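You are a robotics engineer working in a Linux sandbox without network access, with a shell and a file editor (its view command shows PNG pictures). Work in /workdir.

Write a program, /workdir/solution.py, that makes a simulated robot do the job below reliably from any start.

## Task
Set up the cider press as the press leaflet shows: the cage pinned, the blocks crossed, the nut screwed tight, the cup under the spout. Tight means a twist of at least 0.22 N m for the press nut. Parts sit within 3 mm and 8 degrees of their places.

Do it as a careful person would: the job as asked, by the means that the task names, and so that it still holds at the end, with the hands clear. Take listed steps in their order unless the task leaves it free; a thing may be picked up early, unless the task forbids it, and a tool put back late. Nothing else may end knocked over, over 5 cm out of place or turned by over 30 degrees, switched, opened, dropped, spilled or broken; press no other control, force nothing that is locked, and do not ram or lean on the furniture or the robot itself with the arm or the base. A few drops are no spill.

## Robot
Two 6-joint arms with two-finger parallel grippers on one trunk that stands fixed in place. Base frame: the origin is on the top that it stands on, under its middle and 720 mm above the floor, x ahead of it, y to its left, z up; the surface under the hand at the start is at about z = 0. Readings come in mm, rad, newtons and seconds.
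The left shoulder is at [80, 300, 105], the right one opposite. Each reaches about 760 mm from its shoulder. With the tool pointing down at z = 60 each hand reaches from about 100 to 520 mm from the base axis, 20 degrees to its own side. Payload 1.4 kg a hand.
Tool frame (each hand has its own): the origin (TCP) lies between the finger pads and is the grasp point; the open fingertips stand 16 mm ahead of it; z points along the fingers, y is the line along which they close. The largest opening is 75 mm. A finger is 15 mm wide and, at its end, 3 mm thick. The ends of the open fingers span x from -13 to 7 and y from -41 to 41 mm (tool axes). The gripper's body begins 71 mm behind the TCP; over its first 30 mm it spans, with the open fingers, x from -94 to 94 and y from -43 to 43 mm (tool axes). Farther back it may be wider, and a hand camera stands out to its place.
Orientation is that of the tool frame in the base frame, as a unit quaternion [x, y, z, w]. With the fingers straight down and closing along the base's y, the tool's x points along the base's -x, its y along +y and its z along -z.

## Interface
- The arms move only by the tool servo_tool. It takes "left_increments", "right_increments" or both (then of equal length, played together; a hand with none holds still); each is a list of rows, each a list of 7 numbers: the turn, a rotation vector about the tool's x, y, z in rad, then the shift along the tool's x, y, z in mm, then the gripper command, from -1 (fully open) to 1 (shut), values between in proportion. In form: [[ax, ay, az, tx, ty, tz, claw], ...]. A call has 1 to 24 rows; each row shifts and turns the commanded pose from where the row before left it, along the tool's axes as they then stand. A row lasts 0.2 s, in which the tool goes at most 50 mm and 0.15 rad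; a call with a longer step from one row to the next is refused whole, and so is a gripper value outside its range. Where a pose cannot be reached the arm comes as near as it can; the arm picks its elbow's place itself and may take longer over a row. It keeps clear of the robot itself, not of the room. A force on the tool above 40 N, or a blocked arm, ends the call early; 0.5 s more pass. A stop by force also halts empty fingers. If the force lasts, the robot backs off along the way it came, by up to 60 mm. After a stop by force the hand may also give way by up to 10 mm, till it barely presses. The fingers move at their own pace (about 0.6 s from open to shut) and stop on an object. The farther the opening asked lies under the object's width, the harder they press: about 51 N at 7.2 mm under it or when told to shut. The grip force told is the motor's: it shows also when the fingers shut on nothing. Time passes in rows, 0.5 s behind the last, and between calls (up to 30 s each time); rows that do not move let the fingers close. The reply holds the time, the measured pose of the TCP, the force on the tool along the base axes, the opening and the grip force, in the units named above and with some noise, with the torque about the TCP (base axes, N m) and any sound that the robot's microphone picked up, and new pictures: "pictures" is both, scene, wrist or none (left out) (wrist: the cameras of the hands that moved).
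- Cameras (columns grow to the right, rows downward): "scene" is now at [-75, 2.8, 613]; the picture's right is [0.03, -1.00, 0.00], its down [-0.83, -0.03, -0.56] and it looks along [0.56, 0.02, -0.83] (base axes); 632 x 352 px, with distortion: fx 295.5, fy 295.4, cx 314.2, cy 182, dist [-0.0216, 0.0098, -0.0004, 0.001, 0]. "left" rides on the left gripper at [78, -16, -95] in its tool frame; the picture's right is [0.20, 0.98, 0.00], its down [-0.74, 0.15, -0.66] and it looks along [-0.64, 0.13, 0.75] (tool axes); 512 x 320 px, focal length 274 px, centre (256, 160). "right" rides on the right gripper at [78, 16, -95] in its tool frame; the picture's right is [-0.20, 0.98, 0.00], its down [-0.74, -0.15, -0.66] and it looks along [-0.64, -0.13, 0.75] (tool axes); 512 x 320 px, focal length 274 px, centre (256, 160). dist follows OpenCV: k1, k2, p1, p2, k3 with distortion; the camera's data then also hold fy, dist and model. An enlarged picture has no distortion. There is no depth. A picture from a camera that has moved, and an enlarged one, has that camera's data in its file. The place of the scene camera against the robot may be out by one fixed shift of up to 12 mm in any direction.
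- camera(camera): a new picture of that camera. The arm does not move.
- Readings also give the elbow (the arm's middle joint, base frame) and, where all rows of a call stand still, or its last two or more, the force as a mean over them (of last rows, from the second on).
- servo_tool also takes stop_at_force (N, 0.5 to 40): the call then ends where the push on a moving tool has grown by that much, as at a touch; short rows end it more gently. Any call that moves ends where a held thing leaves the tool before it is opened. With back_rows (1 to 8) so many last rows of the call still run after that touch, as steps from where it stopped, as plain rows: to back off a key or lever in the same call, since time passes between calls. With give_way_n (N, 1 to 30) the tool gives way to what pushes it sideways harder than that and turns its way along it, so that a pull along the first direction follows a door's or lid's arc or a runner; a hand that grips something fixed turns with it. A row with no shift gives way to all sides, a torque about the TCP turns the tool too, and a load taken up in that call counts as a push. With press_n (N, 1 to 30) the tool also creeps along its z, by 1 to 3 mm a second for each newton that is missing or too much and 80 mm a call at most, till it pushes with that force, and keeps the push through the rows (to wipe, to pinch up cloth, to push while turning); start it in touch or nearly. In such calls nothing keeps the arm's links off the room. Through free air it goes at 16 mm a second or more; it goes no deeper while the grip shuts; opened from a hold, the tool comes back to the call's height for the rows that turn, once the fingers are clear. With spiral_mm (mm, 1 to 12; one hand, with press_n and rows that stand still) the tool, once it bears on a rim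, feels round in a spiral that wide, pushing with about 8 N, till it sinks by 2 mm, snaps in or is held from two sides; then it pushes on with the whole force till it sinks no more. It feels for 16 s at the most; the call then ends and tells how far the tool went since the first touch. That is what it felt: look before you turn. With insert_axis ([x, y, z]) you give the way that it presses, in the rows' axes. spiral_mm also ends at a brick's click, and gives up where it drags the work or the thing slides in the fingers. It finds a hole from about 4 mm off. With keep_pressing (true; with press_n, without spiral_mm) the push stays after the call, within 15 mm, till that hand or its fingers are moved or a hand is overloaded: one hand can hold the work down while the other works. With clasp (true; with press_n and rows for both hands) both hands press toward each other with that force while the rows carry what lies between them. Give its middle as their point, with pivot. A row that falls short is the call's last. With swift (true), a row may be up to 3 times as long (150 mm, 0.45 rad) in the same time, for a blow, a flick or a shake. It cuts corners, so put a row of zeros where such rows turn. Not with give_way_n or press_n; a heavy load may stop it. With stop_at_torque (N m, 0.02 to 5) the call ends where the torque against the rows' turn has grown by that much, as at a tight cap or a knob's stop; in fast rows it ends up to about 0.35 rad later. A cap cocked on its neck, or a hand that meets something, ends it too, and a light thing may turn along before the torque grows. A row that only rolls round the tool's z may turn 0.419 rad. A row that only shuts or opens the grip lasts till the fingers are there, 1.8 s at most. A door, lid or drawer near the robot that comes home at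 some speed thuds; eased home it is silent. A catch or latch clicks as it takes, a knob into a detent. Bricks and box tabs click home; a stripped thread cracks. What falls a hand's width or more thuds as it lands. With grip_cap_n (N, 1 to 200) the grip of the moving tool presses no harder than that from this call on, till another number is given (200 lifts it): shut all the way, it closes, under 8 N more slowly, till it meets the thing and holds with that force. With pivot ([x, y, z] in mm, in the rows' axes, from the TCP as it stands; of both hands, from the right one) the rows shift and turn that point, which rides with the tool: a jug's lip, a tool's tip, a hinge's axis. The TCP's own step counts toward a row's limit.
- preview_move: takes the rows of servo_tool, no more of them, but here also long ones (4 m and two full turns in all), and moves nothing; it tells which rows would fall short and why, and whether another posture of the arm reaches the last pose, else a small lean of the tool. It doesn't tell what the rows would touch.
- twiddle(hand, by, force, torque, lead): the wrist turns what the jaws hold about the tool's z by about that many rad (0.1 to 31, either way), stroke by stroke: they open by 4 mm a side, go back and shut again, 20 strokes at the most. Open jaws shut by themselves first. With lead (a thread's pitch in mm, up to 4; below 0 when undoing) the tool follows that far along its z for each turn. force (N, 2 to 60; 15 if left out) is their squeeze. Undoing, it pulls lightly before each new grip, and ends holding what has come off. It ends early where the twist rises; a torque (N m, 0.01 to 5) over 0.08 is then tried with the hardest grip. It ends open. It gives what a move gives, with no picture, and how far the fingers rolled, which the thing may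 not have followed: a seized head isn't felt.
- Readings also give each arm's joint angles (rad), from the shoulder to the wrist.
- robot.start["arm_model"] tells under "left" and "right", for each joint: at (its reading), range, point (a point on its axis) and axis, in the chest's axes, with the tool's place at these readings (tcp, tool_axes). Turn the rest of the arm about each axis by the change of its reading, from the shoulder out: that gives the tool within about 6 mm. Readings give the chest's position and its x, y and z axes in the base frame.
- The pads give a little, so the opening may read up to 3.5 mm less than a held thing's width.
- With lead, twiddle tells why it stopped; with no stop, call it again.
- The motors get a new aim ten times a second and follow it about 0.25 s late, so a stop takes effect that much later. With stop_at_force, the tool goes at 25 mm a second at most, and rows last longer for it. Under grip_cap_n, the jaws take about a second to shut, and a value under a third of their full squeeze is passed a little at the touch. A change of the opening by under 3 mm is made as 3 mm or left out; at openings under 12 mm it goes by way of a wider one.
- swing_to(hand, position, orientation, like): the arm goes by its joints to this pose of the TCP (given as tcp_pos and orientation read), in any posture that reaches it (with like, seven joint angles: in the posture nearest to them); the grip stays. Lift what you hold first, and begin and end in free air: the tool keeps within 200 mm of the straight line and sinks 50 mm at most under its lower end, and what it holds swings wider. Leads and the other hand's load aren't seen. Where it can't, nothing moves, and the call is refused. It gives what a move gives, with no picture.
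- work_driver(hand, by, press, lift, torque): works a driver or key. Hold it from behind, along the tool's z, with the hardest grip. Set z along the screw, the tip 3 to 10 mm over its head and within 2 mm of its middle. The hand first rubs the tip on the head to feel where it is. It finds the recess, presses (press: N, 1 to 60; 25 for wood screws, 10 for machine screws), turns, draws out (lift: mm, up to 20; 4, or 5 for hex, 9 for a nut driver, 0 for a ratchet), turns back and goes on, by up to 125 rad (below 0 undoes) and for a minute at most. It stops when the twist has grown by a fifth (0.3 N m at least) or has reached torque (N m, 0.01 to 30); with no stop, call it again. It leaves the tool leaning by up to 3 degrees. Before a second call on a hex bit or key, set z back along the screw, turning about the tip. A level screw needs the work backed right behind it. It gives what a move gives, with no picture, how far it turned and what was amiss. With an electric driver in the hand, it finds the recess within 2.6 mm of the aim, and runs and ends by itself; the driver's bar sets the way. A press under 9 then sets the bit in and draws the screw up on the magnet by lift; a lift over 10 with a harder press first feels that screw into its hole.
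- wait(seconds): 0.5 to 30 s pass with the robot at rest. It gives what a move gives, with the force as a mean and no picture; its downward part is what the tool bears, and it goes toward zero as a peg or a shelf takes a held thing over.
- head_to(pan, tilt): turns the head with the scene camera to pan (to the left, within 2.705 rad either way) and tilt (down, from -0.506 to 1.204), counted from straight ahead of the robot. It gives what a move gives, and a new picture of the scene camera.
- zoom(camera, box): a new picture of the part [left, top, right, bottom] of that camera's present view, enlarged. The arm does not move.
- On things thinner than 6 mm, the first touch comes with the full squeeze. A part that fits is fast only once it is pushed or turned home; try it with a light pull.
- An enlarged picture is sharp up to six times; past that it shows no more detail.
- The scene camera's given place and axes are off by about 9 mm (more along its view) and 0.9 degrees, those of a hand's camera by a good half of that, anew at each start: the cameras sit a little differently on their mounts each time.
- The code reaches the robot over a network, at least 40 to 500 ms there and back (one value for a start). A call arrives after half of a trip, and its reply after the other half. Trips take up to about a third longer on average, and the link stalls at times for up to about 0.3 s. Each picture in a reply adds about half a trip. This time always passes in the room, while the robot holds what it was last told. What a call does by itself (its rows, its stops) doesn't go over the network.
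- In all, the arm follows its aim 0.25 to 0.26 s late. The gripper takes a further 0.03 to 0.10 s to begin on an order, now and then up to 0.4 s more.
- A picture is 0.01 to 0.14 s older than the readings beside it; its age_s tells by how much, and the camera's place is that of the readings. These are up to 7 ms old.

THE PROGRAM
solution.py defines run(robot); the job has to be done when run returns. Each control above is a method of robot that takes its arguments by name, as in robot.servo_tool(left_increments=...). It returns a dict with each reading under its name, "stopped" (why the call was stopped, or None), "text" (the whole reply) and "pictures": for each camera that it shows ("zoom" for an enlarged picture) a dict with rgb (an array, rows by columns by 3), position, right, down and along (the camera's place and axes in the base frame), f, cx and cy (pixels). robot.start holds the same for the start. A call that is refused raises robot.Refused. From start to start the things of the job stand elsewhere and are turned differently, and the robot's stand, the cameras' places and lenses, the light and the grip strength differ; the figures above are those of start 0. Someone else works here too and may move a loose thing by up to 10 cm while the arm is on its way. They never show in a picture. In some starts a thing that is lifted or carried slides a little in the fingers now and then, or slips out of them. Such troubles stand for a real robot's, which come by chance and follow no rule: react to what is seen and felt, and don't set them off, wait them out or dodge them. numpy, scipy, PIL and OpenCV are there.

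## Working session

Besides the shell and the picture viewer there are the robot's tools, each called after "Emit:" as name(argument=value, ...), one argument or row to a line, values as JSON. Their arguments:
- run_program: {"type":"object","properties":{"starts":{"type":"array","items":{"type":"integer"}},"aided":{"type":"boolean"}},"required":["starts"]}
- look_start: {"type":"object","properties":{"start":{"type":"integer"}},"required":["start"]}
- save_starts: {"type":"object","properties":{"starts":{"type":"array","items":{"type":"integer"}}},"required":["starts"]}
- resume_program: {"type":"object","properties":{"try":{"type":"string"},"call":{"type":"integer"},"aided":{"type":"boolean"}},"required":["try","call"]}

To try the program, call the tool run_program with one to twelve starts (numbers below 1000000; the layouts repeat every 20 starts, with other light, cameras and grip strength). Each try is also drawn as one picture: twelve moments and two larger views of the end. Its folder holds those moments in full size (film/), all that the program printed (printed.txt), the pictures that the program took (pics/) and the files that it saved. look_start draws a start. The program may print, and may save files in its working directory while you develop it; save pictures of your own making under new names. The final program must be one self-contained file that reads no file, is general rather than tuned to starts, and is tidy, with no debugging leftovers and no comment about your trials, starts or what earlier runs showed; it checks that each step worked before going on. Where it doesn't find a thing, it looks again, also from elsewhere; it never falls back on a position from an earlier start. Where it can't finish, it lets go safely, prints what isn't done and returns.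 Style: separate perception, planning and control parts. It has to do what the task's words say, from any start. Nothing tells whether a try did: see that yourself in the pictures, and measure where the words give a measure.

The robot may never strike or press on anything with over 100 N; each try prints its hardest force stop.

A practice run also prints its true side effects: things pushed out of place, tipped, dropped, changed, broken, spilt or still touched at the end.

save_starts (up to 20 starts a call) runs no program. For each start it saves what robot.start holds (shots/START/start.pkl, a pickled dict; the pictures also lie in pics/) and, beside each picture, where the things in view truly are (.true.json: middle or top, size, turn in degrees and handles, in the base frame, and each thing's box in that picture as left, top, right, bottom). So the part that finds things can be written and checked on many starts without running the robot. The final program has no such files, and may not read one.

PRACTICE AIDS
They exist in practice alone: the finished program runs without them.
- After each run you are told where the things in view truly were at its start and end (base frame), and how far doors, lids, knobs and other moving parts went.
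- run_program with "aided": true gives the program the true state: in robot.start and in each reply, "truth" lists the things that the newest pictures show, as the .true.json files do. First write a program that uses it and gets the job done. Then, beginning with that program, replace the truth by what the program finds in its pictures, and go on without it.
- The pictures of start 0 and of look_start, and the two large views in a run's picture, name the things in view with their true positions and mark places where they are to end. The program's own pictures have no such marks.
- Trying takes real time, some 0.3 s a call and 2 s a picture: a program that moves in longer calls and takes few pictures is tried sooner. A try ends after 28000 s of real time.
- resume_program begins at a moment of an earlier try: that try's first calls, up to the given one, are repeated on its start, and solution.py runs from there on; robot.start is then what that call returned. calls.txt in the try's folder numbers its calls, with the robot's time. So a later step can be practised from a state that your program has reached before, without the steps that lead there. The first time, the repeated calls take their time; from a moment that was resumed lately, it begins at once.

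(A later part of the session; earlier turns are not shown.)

```bash
cd /workdir; cat src/g_plan.py
```

```text
# ======================================================================================
# Planning: grips, places and routes
# ======================================================================================

PARK = np.array([0.0, -0.55, 1.65, 0.65, np.pi / 2, 0.0])
PICK_ROOM, RELEASE_ROOM = 16, 6  # how much wider than the thing the fingers open
USUAL_ROOM, SCANT_ROOM = -1.0, -3.0  # the least free room, less the solids' slack
USUAL_LEAN, RIGHTING_LEAN, ANY_LEAN = 48, 66, 156  # of a grip, in degrees; the last two serve for what does not stand level
LEAST_DIP = 0.38  # the sine of the angle by which the fingers point down
FACE_HOLDS = {NUT: ((0, 8, 12.75), 25.5), LID: ((0, 54, 5.55), 11.1)}  # one pad on the top and one under the foot
HUB, STIR_RADIUS, FINGERTIP = 31, 32.0, np.array([1.3, 0.0, TIP])
HOLED, TIP_DIP = (PLATE, WASHER), 7.0  # a fingertip that slides a thing goes so much lower than where it sets in
POINTING_TURNS = (0, 0.3, -0.3, 0.6, -0.6, 0.9, -0.9, 1.2, -1.2)


class Trouble(Exception):
    """A step did not go as planned."""


def room_solids():
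    """The table top and the shelves beside it, in the table's frame."""
    s = Shape()
    s.brick((-600, 600), (-900, 900), (-200, 0), slack=-2.5)
    s.brick((-600, 600), (-900, -602), (0, 900))
    return s.finish().solids


ROOM = room_solids()


def turns(count):
    return [pose(R=rz(2 * np.pi * n / count)) for n in range(count)]


def spins(kind):
    """The turns after which a thing is the same for the hand."""
    return turns(kind.folds or 24)


def upright(T):
    return tilt(T) < 0.8


class Grip:
    """A way to hold a thing: the tool's pose in the thing's frame, and the width between the pads."""

    def __init__(self, tool, width, cost=0.0):
        self.tool, self.width, self.cost = tool, width, cost

    def opening(self, room):
        return min(round(self.width + room), 75)


def holds(kind):
    """Where the pads may take a thing: (point, heading of the fingers' flat side, width, cost)."""
    if kind in HALVES:
        return [((70.26 * math.cos(a), 70.26 * math.sin(a), 85 - depth), a + side, 10, 0.7 * (a - np.pi / 2) ** 2 + 3 / depth)
                for a in np.radians(np.arange(10, 180, 20)) for side in (np.pi / 2, -np.pi / 2) for depth in (8, 11)]
    if kind is LID:
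        return [((0, KNOB_Y, 21.5), heading(T), 15, 0) for T in turns(48)]
    if kind is BLOCK:
        return [((x, 0, z), 0, 22, (x / 45) ** 2 + z / 30) for x in range(-36, 37, 6) for z in (13, 16.5)]
    if kind is PLATE:
        return [((x, 0, 6.5), 0, 48, (x / 30) ** 2) for x in (0, 10, -10, 20, -20, 30, -30, 38, -38)]
    if kind is NUT:
        return ([((0, 0, 15), yaw, HUB, yaw ** 2) for yaw in (0, 0.25, -0.25, 0.5)]
                + [((x, 0, 16), 0, 9.6, 1.0) for x in (31, -31)])
    height, width = {PIN: (62, 17), WASHER: (5.5, 35), CUP: (27, 56)}[kind]
    return [((0, 0, height), 0, width, 0)]


@functools.lru_cache(None)
def grips(kind, most):
    """The grips on a kind of thing that lean by at most so many degrees."""
    found, leans = [], np.radians(np.arange(-most, most + 1, 3 if kind is LID else 6))
    for ((x, y, z), yaw, width, cost), lean in itertools.product(holds(kind), leans):
        under_pad = 5.7 * abs(math.sin(lean)) + 4 * math.cos(lean)
        tool = tool_pose([x, y, max(z, under_pad + 1.2)], yaw, lean) @ pose(-PAD)
        if gripper_solids("left", width + 1).at(tool).gap_to(kind.shape.solids, 2) > -1.6:
            found.append(Grip(tool, width, cost + (lean - 0.1) ** 2))
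    if kind in HALVES and most == ANY_LEAN:
        found += [Grip(pose([0, 0, 85], ry(np.pi)) @ grip.tool, grip.width, grip.cost + 0.3) for grip in found]
    if kind in FACE_HOLDS and most == ANY_LEAN:
        point, width = FACE_HOLDS[kind]
        found += [Grip(pose(point, rx(-np.pi / 2)) @ tool_pose([0, 0, 0], yaw, lean) @ pose(-PAD), width, lean ** 2)
                  for yaw in (0, np.pi) for lean in np.radians(np.arange(-48, 49, 8))]
    return found


def swung(q, angle):
    """The posture with the whole arm swung up about the shoulder."""
    return np.maximum(q - [0, angle, 0, 0, 0, 0], np.minimum(JOINT_LOW + 0.6, q))


def raised(hand, q, height):
    """The posture with the pads straight above where they are. Higher up, the tool has to lean outward for that."""
    frames = link_frames(hand, q)
    pads, across = frames[-1] @ pose(PAD), frames[0][:3, 1]
    for lean, room in ((0, 0.15), (height / 800, 0.1), (height / 400, 0.03)):
        higher = inverse(hand, pose(pads[:3, 3] + height * UP, rot(-across * lean) @ pads[:3, :3]) @ pose(-PAD))
        if joint_room(higher) > min(room, joint_room(q) - 0.02):
            return higher
    return swung(q, height / 350)


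def near_pose(T, grip):
    """From here the open hand goes straight to a grip on a thing at this pose."""
    tool, away = T @ grip.tool, 1.2 * UP - np.sign(grip.tool[2, 2]) * T[:3, 2]
    return shifted(tool, 24 * unit(away - (away @ tool[:3, 1]) * tool[:3, 1]))


def posture_cost(q):
    room = joint_room(q)
    if room < 0.01 or abs(q[4] - np.pi / 2) > 1.1:
        return np.inf
    return (12 * max(0.25 - room, 0) ** 2 + 350 * max(0.11 - room, 0) ** 2
            + 0.15 * (q[4] - np.pi / 2) ** 2 + 0.03 * q[5] ** 2 + 0.6 * max(1.1 - q[2], 0) + 4 * max(q[0] - 1.4, 0))


def own_room(hand, q, front):
    """The free room between an arm's links and the solids that ride with its tool."""
    frames = link_frames(hand, q)
    links, front = [link.at(F) for link, F in zip(LINKS[:3], frames)], front.at(frames[-1])
    return min(front.gap_to(link, 20) + spare for link, spare in zip(links, (1, 10, -2)))


def pointing(hand, point, turn, lean):
    """The tool's pose with the shut fingers' tip at a point, leaning away from the shoulder but for a turn."""
    return tool_pose(point, math.atan2(point[1] - 300 * SIDE[hand], point[0] - 60) + turn, lean) @ pose(-FINGERTIP)


def stirring(nut, R, angle):
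    """The tool's pose with the shut fingers' tip on the circle of the nut's wings, just under them."""
    return pose(nut[:3, 3] + rz(angle) @ [STIR_RADIUS, 0, 10] - R @ FINGERTIP, R)


class Site:
    """Where a thing is taken up or put down.

    goal: gives its pose there, by the latest estimate; spins: the turns of that pose that do as well;
    way: the shifts by which it comes or goes, the farthest first; room: how much wider than it the fingers open;
    landmarks: the things that the goal goes by; ahead: solids that will be in the way by the time it is used.
    """

    def __init__(self, planner, thing, goal, way, room, turned=None, landmarks=(), ahead=()):
        self.thing, self.goal, self.way, self.room, self.landmarks = thing, goal, way, room, landmarks
        self.spins, self.planner = turned or spins(thing.kind), planner
        self.poses = [goal() @ spin for spin in self.spins]
        self.obstacles = {hand: Solids.joined([planner.obstacles(hand, [thing]), *ahead]) for hand in SIDE}
        self.reach, self.best = functools.lru_cache(None)(self.reach), functools.lru_cache(None)(self.best)

    def reach(self, hand, grip):
        """The poses that the arm reaches with this grip, as (cost, index), the cheapest first."""
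        found = []
        for index, T in enumerate(self.poses):
            tool, cost = T @ grip.tool, 0.0
            if -tool[2, 2] > LEAST_DIP:
                for spot in (shifted(tool, self.way[0]), shifted(tool, 24 * UP), tool):
                    cost = max(cost, self.planner.effort(hand, spot)) if cost < np.inf else cost
                found.append((cost + self.planner.reluctance(hand, tool) if cost < np.inf else cost, index))
        return sorted(f for f in found if f[0] < np.inf)

    def bound(self, hand, grip):
        return min(self.reach(hand, grip), default=[np.inf])[0]

    def clearance(self, hand, grip, T):
        tool, near, own = T @ grip.tool, near_pose(T, grip), self.thing.shape.solids.at(T)
        wide, least = grip.opening(self.room), 8.0
        checks = [(tool, wide, 0)] + [(shifted(tool, shift), round(grip.width), 0) for shift in self.way]
        for spot, gap, wanted in checks + [(near, wide, 2)]:
            q = inverse(hand, spot)
            least = min(least, -9 if q is None else self.planner.clearance(hand, q, gap, self.obstacles[hand], most=14) - wanted)
            if least < -4:
                return least
        if least > 1.5 and self.planner.hover_pose(hand, near, wide, self.obstacles[hand]) is near:
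            least = 1.5
        return min(least, *(gripper_solids(hand, wide).at(spot).gap_to(own, 8) + 1.5 for spot in (tool, near)))

    def opening(self, hand, grip, T):
        """How far the fingers can open here to let go."""
        for room in (PICK_ROOM, 11):
            fingers = gripper_solids(hand, grip.opening(room))
            if all(fingers.at(spot).gap_to(self.obstacles[hand], 4) > 2 for spot in (T @ grip.tool, near_pose(T, grip))):
                return grip.opening(room)
        return grip.opening(RELEASE_ROOM)

    def hidden(self, hand, grip, T):
        """The share of the thing that the arm hides from the head on the way here."""
        T = shifted(T, self.way[min(1, len(self.way) - 1)])
        arm = [arm_solids(hand, inverse(hand, T @ grip.tool)), gripper_solids(hand, round(grip.width)).at(T @ grip.tool)]
        return Solids.joined(arm).hide(apply(T, self.thing.shape.skin[::4]), self.planner.world.head).mean()

    def best(self, hand, grip, least=None):
        """The cost and the index of the pose with which this grip does best here, with at least so much room."""
        best, least = (np.inf, None), least or self.planner.least_room
        for cost, index in self.reach(hand, grip):
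            if cost >= best[0]:
                break
            room = self.clearance(hand, grip, self.poses[index])
            cost += 0.06 * max(5 - room, 0) ** 2 if room > least else np.inf
            if cost < best[0] and self.landmarks and self.thing.kind in (PLATE, WASHER, NUT, CUP):
                cost += 2 * max(self.hidden(hand, grip, self.poses[index]) - 0.5, 0)
            best = min(best, (cost, index), key=lambda b: b[0])
        return best


def cheapest(sites, choices, limit=np.inf, count=1):
    """The few (cost, hand, grip) that do best at all these sites."""
    bounds = []
    for hand, grip in choices:
        bound = grip.cost
        for site in sites:
            bound += site.bound(hand, grip) if bound < limit else 0
        bounds.append((bound, hand, grip))
    found = []
    for bound, hand, grip in sorted(bounds, key=lambda b: b[0]):
        if bound >= (found[-1][0] if len(found) == count else limit):
            break
        cost = grip.cost
        for site in sites:
            cost += site.best(hand, grip)[0] if cost < limit else 0
        if cost < limit:
            found = sorted(found + [(cost, hand, grip)], key=lambda f: f[0])[:count]
    return found


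class Transfer:
    """One hand takes a thing from a site; `spot` is where it puts it down to take it anew, if it has to."""

    def __init__(self, cost, hand, grip, pick, spot=None):
        self.cost, self.hand, self.grip, self.thing, self.spot = cost, hand, grip, pick.thing, spot
        self.spin, self.way = pick.spins[pick.best(hand, grip)[1]], pick.way


class Planner:
    REGRIP_COST = 1.6

    def __init__(self, world):
        self.world, self.shunned, self.least_room = world, [], USUAL_ROOM

    def posture(self, hand, tool):
        """The joints' readings at a tool pose, as their ends go by those; None beyond the arm's length."""
        q = inverse(hand, tool)
        return None if q is None or q[2] < FOREARM_BEND + 0.25 else self.world.joints_to_read(hand, tool)

    def effort(self, hand, tool):
        return posture_cost(self.posture(hand, tool))

    def reluctance(self, hand, tool):
        """The extra cost of a tool pose like those at which something has gone wrong."""
        twists = [twist_between(T, tool) for other, T in self.shunned if other == hand and norm((T - tool)[:3, 3]) < 35]
        return sum(2.0 for twist in twists if norm(twist[3:]) < 0.25)

    def parked(self, hand):
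        return abs(self.world.joints(hand) - PARK).max() < 0.12

    def obstacles(self, hand, apart=(), parked=True):
        """What an arm has to keep clear of. The other arm counts as parked, or else as it stands."""
        world, other = self.world, next(h for h in SIDE if h != hand)
        parts = [ROOM.at(world.table), STAND, arm_solids(other, PARK) if parked else world.robot_solids([other])]
        for thing in world.things:
            if thing not in apart and not thing.hand:
                solids = world.solids(thing)
                solids.slack = solids.slack - 2.5 * (thing.kind in BOARDS)
                parts.append(solids)
        return Solids.joined(parts)

    def clearance(self, hand, q, gap, obstacles, load=None, most=30.0):
        """The free room round an arm and its load, which is given in tool axes. The arm keeps clear of its own links by
        its readings, so room toward them goes by those, and counts fivefold."""
        frames = link_frames(hand, q)
        front = Solids.joined([gripper_solids(hand, gap), load]) if load else gripper_solids(hand, gap)
        links = Solids.joined([link.at(F) for link, F in zip(LINKS[1:], frames[1:])])
        own = own_room(hand, self.world.joints_to_read(hand, frames[-1]), front)
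        return min(front.at(frames[-1]).gap_to(obstacles, most), links.gap_to(obstacles, most), max(own, 5 * own - 24))

    def passable(self, hand, tools, gap, obstacles, least=2.0):
        return all(self.effort(hand, T) < 1.5 and self.clearance(hand, inverse(hand, T), gap, obstacles, most=8) > least
                   for T in tools)

    def hover_pose(self, hand, near, gap, obstacles):
        """A little way back from a near pose, where the hand's camera has a good view; that pose if there is no room."""
        q = inverse(hand, near)
        for T in () if q is None else (near @ pose([0, 0, -42]), forward(hand, raised(hand, q, 38)), near @ pose([0, 0, -20])):
            if joint_room(self.posture(hand, T)) > 0.04 and self.clearance(hand, inverse(hand, T), gap, obstacles, most=7) > 6:
                return T
        return near

    # ---- bringing things from place to place

    def lift(self, kind, T):
        """The shifts by which a thing leaves a place on the table or in a holder, the farthest first."""
        return [55 * T[:3, 2], 36 * T[:3, 2], 15 * T[:3, 2]] if kind is PIN and upright(T) else [30 * UP]

    def pick_site(self, thing, way=None, ahead=()):
        T = self.world.pose(thing)
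        return Site(self, thing, lambda: T, self.lift(thing.kind, T) if way is None else way, PICK_ROOM, ahead=ahead)

    def spot_site(self, thing, spot, room=PICK_ROOM, ahead=()):
        return Site(self, thing, lambda: spot, self.lift(thing.kind, spot), room, ahead=ahead)

    def spots(self, thing, down=None):
        """Free and level places where a thing may be put down, upright or with another of its directions down: a few
< truncated lines 306-372 >
...g down elsewhere so that a transfer suits it; None if there is no way."""
        found = [(cost + later[0], hand, grip, site) for cost, hand, grip, site in self.layings(pick, -pick.goal()[2, :3])
                 for later in cheapest([site], self.choices(pick.thing))]
        return next((Transfer(cost + 2 * self.REGRIP_COST, hand, grip, pick, site.goal())
                     for cost, hand, grip, site in sorted(found, key=lambda f: f[0])[:20]
                     if self.transfer(site, place) or self.tipping(site)), None)

    def bringing(self, pick, place):
        """The first move of the best way to bring a thing to a site; None if there is none."""
        plan = self.transfer(pick, place)
        if upright(pick.goal()) or (plan and plan.cost < 6):
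            return plan
        plans = [plan, self.tipping(pick)]
        return min(filter(None, plans), key=lambda p: p.cost) if any(plans) else self.turning_round(pick, place)

    def aside(self, thing, grip, preferred=()):
        """A site where a held thing can be put down; None if there is none."""
        sites = (self.spot_site(thing, spot, RELEASE_ROOM) for spot in itertools.chain(preferred, self.spots(thing)))
        return next((site for site in sites if site.best(thing.hand, grip)[0] < 4), None)

    # ---- sliding what no grip reaches

    def slid(self, thing, point, shift):
        """A thing's pose when it has come to rest after a fingertip has taken this point of it along the table."""
        T, shape, turn = self.world.pose(thing), thing.shape, 0.0
        lever = (point - self.world.centre(thing)) * [1, 1, 0]
        for _ in range(8):
            turn += np.cross(rz(turn) @ lever, shift / 8)[2] / (lever @ lever + (0.55 * shape.levers[2]) ** 2)
        T = pose(point + shift - rz(turn) @ lever, rz(turn) @ (rz(heading(T)) if upright(T) else T[:3, :3])) @ pose(-shape.centre)
        skin = apply(T, shape.skin)
        return shifted(T, (np.median(self.world.ground(skin)) - skin[:, 2].min()) * UP)

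    def contacts(self, thing):
        """Where a fingertip can take a thing along, in its hole or else at its side, as (point, direction)."""
        T, shape = self.world.pose(thing), thing.shape
        if thing.kind in HOLED and upright(T):
            return [(apply(T, 2 * shape.centre) - 3 * UP, turn[:3, 0]) for turn in turns(12)]
        corners = apply(T, shape.hull)
        corners = corners[ConvexHull(corners[:, :2]).vertices] * [1, 1, 0]
        sides = np.roll(corners, -1, 0) - corners
        k, share = spread_over(np.linalg.norm(sides, axis=1), 16)
        height = self.world.ground(apply(T, shape.skin)).max() + 4 + TIP_DIP
        return [(corner + height * UP, rz(turn) @ np.cross(UP, unit(side)))
                for corner, side in zip(corners[k] + share[:, None] * sides[k], sides[k]) for turn in (0, 0.45, -0.45)]

    def slides(self, thing):
        """The free ways to slide a thing, as (point, shift, its pose after that), the handiest first."""
        world, T, shape = self.world, self.world.pose(thing), thing.shape
        floor, found = np.quantile(world.ground(apply(T, shape.skin)), 0.7), []
        others = Solids.joined([STAND] + [world.solids(t) for t in world.things if t is not thing and t.kind not in BOARDS])
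        least, inside = min(5, world.solids(thing).gap_to(others) - 1), min(110, world.table_room(world.centre(thing)) - 3)
        for (point, direction), length in itertools.product(self.contacts(thing), (20, 35, 55, 80, 110)):
            path = [self.slid(thing, point, share * length * direction) for share in (0.3, 0.6, 1)]
            grounds, end = [world.ground(apply(P, shape.skin)) for P in path[1:]], apply(path[-1], shape.centre)[:2]
            turn = abs(wrap(heading(path[-1] @ inv(self.slid(thing, point, 0 * direction)))))
            if turn < 0.9 and np.max(grounds) < floor + 4 and world.table_room(end) > inside:
                if all(shape.solids.at(shifted(P, 2 * UP)).gap_to(others) > least for P in path):
                    cost = norm(end - [400, 20]) + 0.7 * abs(length - 35) + 300 * (np.ptp(grounds[1]) > 2)
                    found.append((cost, point, length * direction, path[-1]))
        return [f[1:] for f in sorted(found, key=lambda f: f[0])]

    def pointers(self, thing, point, direction):
        """The hands and their poses with the shut fingers' tip ready to take a point of a thing along."""
        own = self.world.solids(thing)
        for lean, turn, hand in itertools.product((0.4, 0.55, 0.25, 0.7, 0, -0.3, -0.5, -0.65), POINTING_TURNS, SIDE):
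            T = pointing(hand, point, turn, lean)
            starts = (shifted(T, -lead * direction) for lead in range(6, 40, 4))
            if self.effort(hand, T) < 3 and not (thing.kind in HOLED and upright(self.world.pose(thing))):
                T = next((S for S in starts if gripper_solids(hand, 0).at(shifted(S, -TIP_DIP * UP)).gap_to(own, 6) > 4), None)
            if T is not None and self.effort(hand, T) < 1.5:
                yield hand, T

    def drag(self, thing):
        """How a fingertip brings a thing that no grip reaches within reach: the hand, its pose, its shift and the thing's
        pose after that. None if there is no way."""
        obstacles, slides = {hand: self.obstacles(hand, [thing]) for hand in SIDE}, self.slides(thing)

        @functools.lru_cache(None)
        def pointers(n):
            return sorted(self.pointers(thing, slides[n][0], unit(slides[n][1])), key=lambda found: self.reluctance(*found))

        @functools.lru_cache(None)
        def grip_cost(n):
            return min(cheapest([self.spot_site(thing, slides[n][2])], self.choices(thing), 4), default=[np.inf])[0]

        demands = (6, 1.2), (2, 2.5), (self.least_room, 4)
        for (least, limit), (n, (_, shift, after)) in itertools.product(demands, enumerate(slides)):
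            for hand, T in pointers(n) if grip_cost(n) < limit else ():
                way = [shifted(T, s) for s in (0 * UP, 20 * UP, shift / 2, shift, shift + 20 * UP)]
                if self.passable(hand, way, 0, obstacles[hand], least):
                    return hand, T, shift, after

    # ---- turning the nut

    def stir(self, nut):
        """The hand and the tool's orientation with which a fingertip can go round the nut."""
        T, found = self.world.pose(nut), []
        for hand, turn, lean in itertools.product(SIDE, (0, 0.3, -0.3, 0.6, -0.6), (0.45, 0.55, 0.7)):
            R = pointing(hand, T[:3, 3], turn, lean)[:3, :3]
            tools = [shifted(stirring(T, R, a), z * UP) for a in np.arange(8) * np.pi / 4 for z in (0, 30)]
            found.append((max(self.effort(hand, tool) for tool in tools) + 3 * lean + 0.3 * turn ** 2, hand, R, tools))
        for _, hand, R, tools in sorted(found, key=lambda f: f[0]):
            if self.passable(hand, tools, 0, self.obstacles(hand, [nut])):
                return hand, R
        raise Trouble("no finger can go round the nut")

    def stroke(self, nut):
        """How to take the nut by its hub so as to turn it farthest clockwise, and how far that is."""
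        pick, step, found = self.pick_site(nut, [24 * UP]), 0.15, []
        for hand, grip in self.choices(nut):
            for cost, index in pick.reach(hand, grip) if grip.width == HUB else ():
                tools = (pick.poses[index] @ pose(R=rz(-step * n)) @ grip.tool for n in range(1, 23))
                easy = itertools.takewhile(lambda T: max(self.effort(hand, shifted(T, z * UP)) for z in (0, 28)) < 0.8, tools)
                found.append((cost + grip.cost + 0.8 * self.parked(hand), hand, grip, index, list(easy)))
        best = (np.inf, None, 0.0)
        for cost, hand, grip, index, tools in sorted(found, key=lambda f: f[0] - 2 * step * len(f[4])):
            if cost - 2 * step * len(tools) < best[0] and pick.clearance(hand, grip, pick.poses[index]) > 1:
                free = list(itertools.takewhile(lambda T: self.passable(
                    hand, [T, shifted(T, 28 * UP)], grip.opening(PICK_ROOM), pick.obstacles[hand]), tools))
                if len(free) > 1 and cost - 2 * step * len(free) < best[0]:
                    best = (cost - 2 * step * len(free), (hand, grip, pick.spins[index]), step * len(free))
        if best[1] is None:
            raise Trouble("no grip can turn the nut")
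        return (*best[1], best[2])

    # ---- moving through free air

    def route(self, hand, goal, load=None):
        """The postures by which an arm gets to a goal posture, each with its share of the wanted room."""
        world = self.world
        start, obstacles = world.joints(hand), self.obstacles(hand, parked=False)
        solids = load and load.shape.solids.at(world.filter.value[load])
        wanted, gap = 16 + 2 * min(world.doubt(hand), 15), round(world.gap[hand])

        @functools.lru_cache(None)
        def room(q):
            return min(self.clearance(hand, np.array(q), gap, obstacles, solids, wanted), wrist_reach(q) / 2 - 20)

        least, best = min(room(tuple(start)), room(tuple(goal)), 6) - 2, (np.inf, None)
        vias = [[(height, raised(hand, q, height)) for height in (0, 30, 60, 100, 150, 220)]
                + [(40 + 400 * angle, swung(q, angle)) for angle in (0.2, 0.4, 0.7, 1.2)] for q in (start, goal)]
        for (a, first), (b, second) in sorted(itertools.product(*vias), key=lambda pair: pair[0][0] + pair[1][0]):
            corners, cost, chain = [start, first, second, goal], 0.06 * (a + b), []
            for A, B in zip(corners, corners[1:]):
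                steps = math.ceil(norm((B - A) * [500, 500, 400, 250, 200, 110]) / 18 - 0.01)
                chain += [tuple(A + (B - A) * (n + 1) / steps) for n in range(steps)]
            for q in chain[2::4] + chain[::4] + chain[1::2]:
                if cost < best[0]:
                    cost += 14 * (1 - room(q) / wanted) ** 2 + 60 * (room(q) < least) if room(q) > min(least, 0) else np.inf
            best = min(best, (cost, chain), key=lambda c: c[0])
        if best[1] is None:
            raise Trouble("there is no free route")
        return [(np.array(q), room(q) / wanted) for q in best[1]]

    def view(self, hand, point, distance=330.0):
        """A posture with room to spare from which the hand's camera sees a point; None if there is none."""
        obstacles, mount = self.obstacles(hand), self.world.filter.value[hand, "mount"]
        outward = math.atan2(point[1] - 300 * SIDE[hand], point[0] - 60)
        others = [self.world.solids(t) for t in self.world.things
                  if t.kind not in BOARDS and norm(self.world.centre(t) - point) > 60]
        blockers, found = Solids.joined(others + [STAND]), []
        for turn, lean, far in itertools.product((0, 0.5, -0.5, 1, -1, 1.6, -1.6), (0.15, 0.4, 0.65, -0.15), (1, 0.8, 1.25)):
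            T = tool_pose([0, 0, 0], outward + turn, lean)
            T = shifted(T, point - apply(T @ mount, np.array([0, 0.2, 1]) * distance * far))
            if self.effort(hand, T) < 2 and not blockers.hide(np.array([point]), apply(T, mount[:3, 3]))[0]:
                found.append((self.effort(hand, T) + 0.2 * abs(turn) + lean ** 2 + abs(far - 1), tuple(inverse(hand, T))))
        wanted = 20 + 2 * min(self.world.doubt(hand), 15)
        postures = (np.array(q) for _, q in sorted(found))
        return next((q for q in postures if self.clearance(hand, q, 75, obstacles, most=60) > wanted), None)


# ======================================================================================
# Planning: the leaflet's steps
# ======================================================================================

PIN_FOOT, LID_FOOT, LID_TOP, PLATE_TOP, NUT_SEAT = 84.4, 108.4, 119.55, 175.55, 185.7
THREAD_START, PITCH = 196.0, 1.75
CUP_OUT, BLOCK_OUT = 140.5, 32.0
STACKED = (LID, BLOCK, PLATE, WASHER)
GUIDED = (PIN, PLATE, WASHER, NUT)  # the eyes or the spindle keep these from shifting


class Step:
    """One part's place in the frame of the press, and the shifts (in the part's frame) by which it gets there."""

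    def __init__(self, name, kind, at, yaw, way):
        self.name, self.kind, self.place, self.way = name, kind, pose(at, rz(yaw)), np.array(way, float)
        self.spins = turns(24) if kind is NUT else spins(kind)
        self.tries, self.passed = 0, False

    def lies_on(self, other):
        if other.kind in HALVES:
            return self.kind in (HIGH_HALF, PIN) and self is not other
        return self.kind in STACKED and other.kind in STACKED and self.place[2, 3] > other.place[2, 3]

    def misfit(self, T, goal):
        """How far a part at this pose is from its goal: sideways, upward and in angle."""
        spin = self.nearest_spin(T, goal)
        points = [self.kind.shape.centre] + [(x, 0, 56) for x in (EYE_X, -EYE_X) if self.kind in HALVES]
        shifts = apply(T, points) - apply(goal @ spin, points)
        angle = norm(rotvec((inv(goal @ spin) @ T)[:3, :3])) if len(self.spins) < 3 else tilt(inv(goal) @ T)
        return np.linalg.norm(shifts[:, :2], axis=1).max(), shifts[0, 2], angle

    def nearest_spin(self, T, goal):
        return max(self.spins, key=lambda spin: np.trace(inv(goal @ spin) @ T))


def leaflet_steps():
    """The halves are aimed a little beyond their places, as they settle toward the arm when it lets go."""
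    half_way, pin_way = [(0, 12, 78), (0, 12, 25), (0, 12, 4)], [(0, 0, 64), (0, 0, 43), (0, 0, 20), (0, 0, 5)]
    lid_way, block_way = np.array([(0, 17, 58), (0, 0.2, 34), (0, 0.5, 16), (0, 0.5, 5)]), [(0, 14, 45), (0, 0, 27), (0, 0, 4)]
    return [Step("the low-eyed cage half", LOW_HALF, (0, 0, FLOOR), 0, half_way + [(0.6, 0, 2.5)]),
            Step("the high-eyed cage half", HIGH_HALF, (0, 0, FLOOR), np.pi, half_way + [(-0.6, 0, 2.5)]),
            Step("the far locking pin", PIN, (EYE_X, 0, PIN_FOOT), 0, pin_way),
            Step("the locking pin by the spout", PIN, (-EYE_X, 0, PIN_FOOT), 0, pin_way),
            Step("the far lid", LID, (0, 0, LID_FOOT), -np.pi / 2, lid_way),
            Step("the near lid", LID, (0, 0, LID_FOOT), np.pi / 2, lid_way + (0, 0.6, 0)),
            Step("the left lower block", BLOCK, (0, BLOCK_OUT, LID_TOP), 0, block_way),
            Step("the right lower block", BLOCK, (0, -BLOCK_OUT, LID_TOP), np.pi, block_way),
            Step("the far upper block", BLOCK, (BLOCK_OUT, 0, LID_TOP + 22), -np.pi / 2, block_way),
            Step("the near upper block", BLOCK, (-BLOCK_OUT, 0, LID_TOP + 22), np.pi / 2, block_way),
            Step("the thrust plate", PLATE, (0, 0, LID_TOP + 44), 0, [(0, 0, 64), (0, 0, 49), (0, 0, 28), (0, 0, 5)]),
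            Step("the washer", WASHER, (0, 0, PLATE_TOP), 0, [(0, 0, 52), (0, 0, 37), (0, 0, 18), (0, 0, 4)]),
            Step("the press nut", NUT, (0, 0, THREAD_START + 0.7), 0, [(0, 0, 30), (0, 0, 15.5), (0, 0, 6)]),
            Step("the cup", CUP, (-CUP_OUT, 0, 0), 0, [(-28, 0, 70), (-28, 0, 3), (0, 0, 3)])]
```

```bash
cd /workdir; cat src/i_skills.py
```

```text
# ======================================================================================
# Control: taking, putting and screwing, guided by the pictures
# ======================================================================================

SEATED_TWIST, MOST_TWIST = 0.25, 0.62  # N m, beyond the joints' own friction
HUB_SQUEEZE = 46.0  # N; with this the pads slip round the nut's hub at about twice the twist that is asked
LAST_TURN = 0.55  # rad; about twice as far as a seated nut still follows the pads


class Skills:
    def __init__(self, world, watcher, planner, arms):
        self.world, self.watcher, self.planner, self.arms = world, watcher, planner, arms
        self.origin = []  # the place on the table that the load came from, if it did
        self.source = (np.eye(4), False)  # the tool's pose when it took the load; whether that was a part of the press

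    # ---- getting about

    def go(self, hand, q):
        other = next(h for h in SIDE if h != hand)
        for mover, goal in ((other, PARK), (hand, q)):
            if not self.planner.parked(mover) if goal is PARK else abs(self.world.joints(mover) - goal).max() > 0.01:
                self.arms.travel(mover, self.planner.route(mover, goal, self.arms.load[mover]))

    def go_to(self, hand, T):
        if joint_room(self.planner.posture(hand, T)) < -0.02:
            raise Trouble("a pose is out of reach")
        self.go(hand, inverse(hand, T))

    def park(self):
        self.go("left", PARK)

    def unfold(self):
        """From the start, both arms go up and back, out of the head's view."""
        world, arms = self.world, self.arms
        for hand in SIDE:
            arms.follow(hand, [(shifted(world.read[hand], 70 * UP) @ pose(R=ry(-0.45)), FAST)])
            arms.travel(hand, [(world.joints(hand) + (PARK - world.joints(hand)) * n / 12, 1.0) for n in range(1, 13)])

    def withdraw(self, hand):
        """Takes a hand up from whatever it is at. A load that has hardly left its place stays there."""
        world, arms, thing = self.world, self.arms, self.arms.load[hand]
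        if not self.planner.parked(hand):
            arms.relax(hand)
            if thing and arms.miss(hand, self.source[0], 1) < 9:
                arms.glide(hand, self.source[:1], SLOW)
                arms.release(hand, arms.width[hand] + RELEASE_ROOM)
                thing.fitted = self.source[1]
            elif not thing and arms.claw[hand] == 1 and world.gap[hand] > 3:
                arms.move_fingers(hand, world.gap[hand] + 10)
            arms.travel(hand, [(raised(hand, world.joints(hand), height), 0.2) for height in (20, 40)])

    def back_off(self, hand, near):
        """Takes the fingers out by way of a near pose, to where the hand's camera sees what they have left."""
        hover = self.planner.hover_pose(hand, near, round(self.world.gap[hand]), self.planner.obstacles(hand))
        self.arms.glide(hand, [near, hover], 9)

    def look_from(self, hand, point, distance=330.0):
        """Brings a hand's camera to see a point and gives its picture; None if there is no such view."""
        q = self.planner.view(hand, np.array(point, float), distance)
        if q is not None:
            self.arms.set_gap(hand, 75)
            self.go(hand, q)
            return self.watcher.hand_picture(hand)

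    def fail(self, hand, tool, why):
        """Gives up a move. The planner then prefers other poses of the tool, and the arm's place is checked anew."""
        self.planner.shunned.append((hand, tool))
        self.world.distrust(hand)
        raise Trouble(why)

    # ---- taking

    def grasp(self, hand, thing, grip, squeeze):
        """Brings the open fingers round a thing, looking on the way, and shuts them."""
        world, arms, name = self.world, self.arms, thing.kind.name
        planned = world.pose(thing)

        def check_place():
            if thing.lost or norm((world.pose(thing) - planned)[:3, 3]) > 14:
                raise Trouble(f"the {name} is not where it was")

        if world.doubt(hand, planned @ grip.tool) > 4:
            if picture := self.look_from(hand, world.centre(thing), 260):
                self.watcher.observe(picture, [thing], most=8)
                check_place()
        wide = grip.opening(PICK_ROOM)
        arms.set_gap(hand, wide)
        try:
            self.go_to(hand, self.planner.hover_pose(hand, near_pose(world.pose(thing), grip), wide, self.planner.obstacles(hand)))
        except Trouble as trouble:
            self.fail(hand, planned @ grip.tool, str(trouble))
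        self.watcher.look(hand, [thing])
        check_place()
        arms.glide(hand, [near_pose(world.pose(thing), grip)])
        shown = self.watcher.sees(hand, thing)
        check_place()
        T = world.pose(thing)
        if not shown:
            self.fail(hand, T @ grip.tool, f"the {name} does not show before the fingers")
        if self.planner.pick_site(thing, [10 * UP]).clearance(hand, grip, T) < -3.5:
            raise Trouble(f"there is no room for the fingers at the {name}")
        arrived = arms.settle(hand, near_pose(T, grip), 2.0, 25)
        if not arrived or arms.glide(hand, [T @ grip.tool], SLOW, stop_at_force=TOUCH) or not arms.settle(hand, T @ grip.tool, 1.1):
            self.fail(hand, T @ grip.tool, f"the fingers did not get to the {name}")
        if not arms.shut(hand, grip, squeeze):
            self.fail(hand, T @ grip.tool, f"the fingers did not shut well on the {name}")

    def take(self, plan):
        world, arms, hand, thing = self.world, self.arms, plan.hand, plan.thing
        fitted = thing.fitted
        world.turn_frame(thing, plan.spin)
        self.grasp(hand, thing, plan.grip, CUP_SQUEEZE if thing.kind is CUP else FULL_SQUEEZE)
        self.origin, self.source = [] if fitted else [world.pose(thing)], (world.tool(hand), fitted)
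        arms.take_load(hand, thing, plan.grip)
        way = [shifted(world.tool(hand), shift) for shift in reversed(plan.way)]
        if arms.glide(hand, way, 8, stop_at_force=30 if fitted else None) or norm((world.tool(hand) - way[-1])[:3, 3]) > 20:
            raise Trouble(f"the {thing.kind.name} does not come free")
        self.watcher.look(hand, [thing])

    def drag(self, thing, hand, tool, shift, after):
        """Slides a thing along the table with a fingertip, toward the pose that it is to have after that."""
        world, arms, planned = self.world, self.arms, self.world.centre(thing)
        arms.set_gap(hand, 0)
        self.go_to(hand, shifted(tool, 20 * UP))
        if not self.watcher.inspect(hand, thing) or norm(world.centre(thing) - planned) > 14:
            self.fail(hand, tool, f"the {thing.kind.name} is not where it was")
        tool = shifted(tool, world.centre(thing) - planned)
        arms.settle(hand, shifted(tool, 20 * UP), 1.0, 25)
        arms.glide(hand, [tool], SLOW)
        arms.settle(hand, tool, 0.8)
        first = world.tool(hand)
        arms.glide(hand, [shifted(first, s - TIP_DIP * UP) for s in (0 * UP, shift)], SLOW, stop_at_force=TOUCH)
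        T, gone = world.pose(thing), (world.tool(hand) - first)[:3, 3] * [1, 1, 0]
        world.turn_frame(thing, inv(T) @ (shifted(after, gone - shift) if norm(gone) > 0.6 * norm(shift) else shifted(T, gone)))
        world.loosen(thing, 5, 0.2)
        arms.glide(hand, [shifted(world.tool(hand), -3 * unit(shift))], SLOW)
        self.back_off(hand, shifted(world.tool(hand), 30 * UP))
        if not self.watcher.inspect(hand, thing):
            self.fail(hand, tool, f"the {thing.kind.name} did not follow the finger")

    # ---- putting

    def carrying(self, site, spin, shift):
        """The tool's pose that has the load at a site but for a shift, by the latest estimate."""
        return shifted(site.goal() @ spin, shift) @ self.arms.grip(site.thing.hand).tool

    def align(self, site, target, within, most):
        """Looks and corrects until the load is at a target, which moves with the estimate. Tells whether it got there."""
        thing, hand = site.thing, site.thing.hand
        for _ in range(3):
            self.watcher.inspect(hand, thing, site.landmarks)
            small = self.arms.miss(hand, target()) < within + 1.2
            if not self.arms.settle(hand, target(), within, most):
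                return False
            if small:
                break
        return True

    def descend(self, site, spin, way, surely):
        """Carries the load along a way to a site. Gives the tool's poses at the points that it has reached."""
        hand, trail = site.thing.hand, []
        for n, shift in enumerate(way):
            target = functools.partial(self.carrying, site, spin, shift)
            precise = n > 0 and norm(shift[:2]) < 14 and (n < 2 or shift[2] < 17)
            if n > 0 and self.arms.glide(hand, [target()], SLOW, stop_at_force=TOUCH):
                break
            if not self.align(site, target, 0.85 if precise else 1.6, 10 if n else 40):
                break
            if surely:
                self.check_load(site, site.goal() @ spin)
            trail.append(self.world.tool(hand))
        return trail

    def land(self, site, spin, exactly):
        """Sets the load on its ground. Pushed along there it would drag that too, so it is put right by small hops.
        Tells whether it is down."""
        world, arms, thing, hand = self.world, self.arms, site.thing, site.thing.hand
        target = functools.partial(self.carrying, site, spin, site.way[-1] * [1, 1, 0] + 0.3 * UP)
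        arms.glide(hand, [target()], SLOW, stop_at_force=TOUCH)
        for n in range(3):
            arms.hand_over(hand)
            self.watcher.inspect(hand, thing, site.landmarks)
            if arms.above(hand, target()) > 1.6:
                arms.glide(hand, [shifted(world.tool(hand), -min(arms.above(hand, target()), 6) * UP)], SLOW, bear=False)
            if arms.above(hand, target()) > 3.2 or arms.miss(hand, target(), 0) > 7:
                return False
            if not exactly or arms.miss(hand, target(), 0) < 1.1 + 0.25 * n:
                break
            level = shifted(target(), arms.above(hand, target()) * UP)
            arms.glide(hand, [shifted(world.tool(hand), 5 * UP), shifted(level, 5 * UP), level], CREEP)
        return True

    def lower(self, site, surely=True):
        """Brings the load down at a site. Where it meets something it backs out and tries again, aiming away from the side
        that it had strayed to. If it need not go surely to its place, it stays where it meets the ground."""
        world, arms, thing, hand = self.world, self.arms, site.thing, site.thing.hand
        index = site.best(hand, arms.grip(hand), -3.5)[1]
        if index is None:
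            raise Trouble(f"the {thing.kind.name} cannot be put down as it is held")
        spin, way = site.spins[index], np.array(site.way)
        if arms.miss(hand, self.carrying(site, spin, way[0])) > 12:
            self.go_to(hand, self.carrying(site, spin, way[0]))
        for _ in range(3):
            world.loosen(thing, 1.0, 0.03)
            trail = self.descend(site, spin, way, surely)
            n = min(len(trail), len(way) - 1)
            if len(trail) == len(way) and (self.land(site, spin, surely and thing.kind not in GUIDED) or not surely):
                return
            strayed = arms.offsets(hand, self.carrying(site, spin, site.way[n])).mean(0)[:2]
            if n > 0 and norm(strayed) < 4:
                way[n - 1:n + 1, :2] -= 0.6 * strayed.clip(-2, 2)
            world.jolt(0.5, 0.005)
            arms.relax(hand)
            arms.glide(hand, trail[::-1], 8)
        self.fail(hand, self.carrying(site, spin, 0 * UP), f"the {thing.kind.name} does not go into its place")

    def check_load(self, site, T):
        thing, hand = site.thing, site.thing.hand
        for mark in site.landmarks:
            if mark.lost or (mark.kind is PRESS and mark.misses > 1):
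                raise Trouble(f"the {mark.kind.name} is not where it was")
        if thing.misses > 3 or site.clearance(hand, self.arms.grip(hand), T) < -4.5:
            raise Trouble(f"the {thing.kind.name} has slid in the fingers")

    def let_go(self, site):
        world, arms, thing, hand = self.world, self.arms, site.thing, site.thing.hand
        grip, T = arms.grip(hand), world.pose(thing)
        arms.release(hand, site.opening(hand, grip, T))
        thing.fitted = bool(site.landmarks) and thing.kind is not CUP
        self.back_off(hand, near_pose(T, grip))
        for neighbour in site.landmarks[1:]:
            world.loosen(neighbour, 0.6)
        return self.watcher.inspect(hand, thing, site.landmarks)

    def put(self, site, surely=True):
        """Puts the load down at a site. Tells whether it shows there afterwards."""
        self.lower(site, surely)
        return self.let_go(site)

    def set_down(self, thing):
        """Puts the load back where it came from, or else on a free spot."""
        site = self.planner.aside(thing, self.arms.grip(thing.hand), self.origin)
        self.origin = []
        if not site:
            raise Trouble(f"there is no spot for the {thing.kind.name}")
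        self.put(site, surely=False)

    # ---- screwing

    def note_turn(self, nut, angle, doubt):
        """Takes in that the nut has been turned clockwise."""
        nut.turns += angle / (2 * np.pi)
        self.world.turn_frame(nut, pose([0, 0, -PITCH * angle / (2 * np.pi)], rz(-angle)))
        self.world.loosen(nut, 0.2 + 0.06 * angle, [0.005, 0.005, doubt])
        self.world.jolt(0.4, 0.01)

    def stir(self, nut, angle, landmarks):
        """Runs the loose nut down its thread: one fingertip goes round and pushes a wing."""
        world, arms, (hand, R) = self.world, self.arms, self.planner.stir(nut)
        arms.set_gap(hand, 0)
        self.go_to(hand, shifted(stirring(world.pose(nut), R, heading(world.pose(nut)) + np.pi / 2), 28 * UP))
        self.find_nut(hand, nut, landmarks)
        T = world.pose(nut)
        circle = [shifted(stirring(T, R, heading(T) + np.pi / 2 - a), -UP * PITCH * a / (2 * np.pi))
                  for a in np.linspace(0, angle + 1.3, round(6 * angle) + 8)]
        arms.settle(hand, shifted(circle[0], 28 * UP), 1.5, 90)
        if arms.glide(hand, circle[:1], SLOW, stop_at_force=TOUCH) or not arms.settle(hand, circle[0], 1.5):
            raise Trouble("the fingertip did not get between the nut's wings")
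        self.note_turn(nut, angle, 0.3)
        if arms.glide(hand, circle[1:] + circle[-2:-5:-1], 9):
            raise Trouble("the fingertip was stopped on its way round")
        self.back_off(hand, shifted(circle[-4], 26 * UP))
        self.find_nut(hand, nut, landmarks)

    def stroke(self, nut, landmarks):
        """Turns the nut by its hub as far as the arm goes. Where the twist rises it goes on until the nut stays behind
        while the pads slip round it; that is kept short, as a lasting twist shifts the stack. Tells whether it is tight."""
        world, arms, (hand, grip, spin, angle) = self.world, self.arms, self.planner.stroke(nut)
        world.turn_frame(nut, spin)
        self.grasp(hand, nut, grip, HUB_SQUEEZE)
        first = world.tool(hand)

        def turned():
            return -wrap(heading(world.tool(hand) @ inv(first)) + angle / 2) + angle / 2

        def turn(by, pace, twist):
            axis, T = pose(world.pose(nut)[:3, 3]), world.tool(hand)
            arc = [axis @ pose([0, 0, -PITCH * a / (2 * np.pi)], rz(-a)) @ inv(axis) @ T for a in np.linspace(0, by, round(8 * by) + 2)]
            return arms.glide(hand, arc[1:], pace, stop_at_torque=twist) and "torque grew" in arms.readings["stopped"]

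        seated = turn(angle, TURNING, SEATED_TWIST)
        hard = seated and turn(np.clip(angle + 0.1 - turned(), 0.1, LAST_TURN), STEADY, MOST_TWIST)
        self.note_turn(nut, turned(), 0.05)
        unslipped = heading(world.pose(nut))
        arms.move_fingers(hand, grip.opening(PICK_ROOM))
        self.back_off(hand, shifted(world.tool(hand), 28 * UP))
        shown = self.find_nut(hand, nut, landmarks)
        slip = wrap(2 * (heading(world.pose(nut)) - unslipped)) / 2
        return hard or (seated and shown and 0.18 < slip < 0.9)

    def find_nut(self, hand, nut, landmarks):
        """Looks how the nut stands after it has been turned. Tells whether it shows."""
        pictures = [self.watcher.hand_picture(hand), self.watcher.scene_picture(self.world.centre(nut), 65)]
        self.watcher.find_turn(nut, pictures)
        return any([nut in self.watcher.observe(picture, [*landmarks, nut]) for picture in pictures])
```

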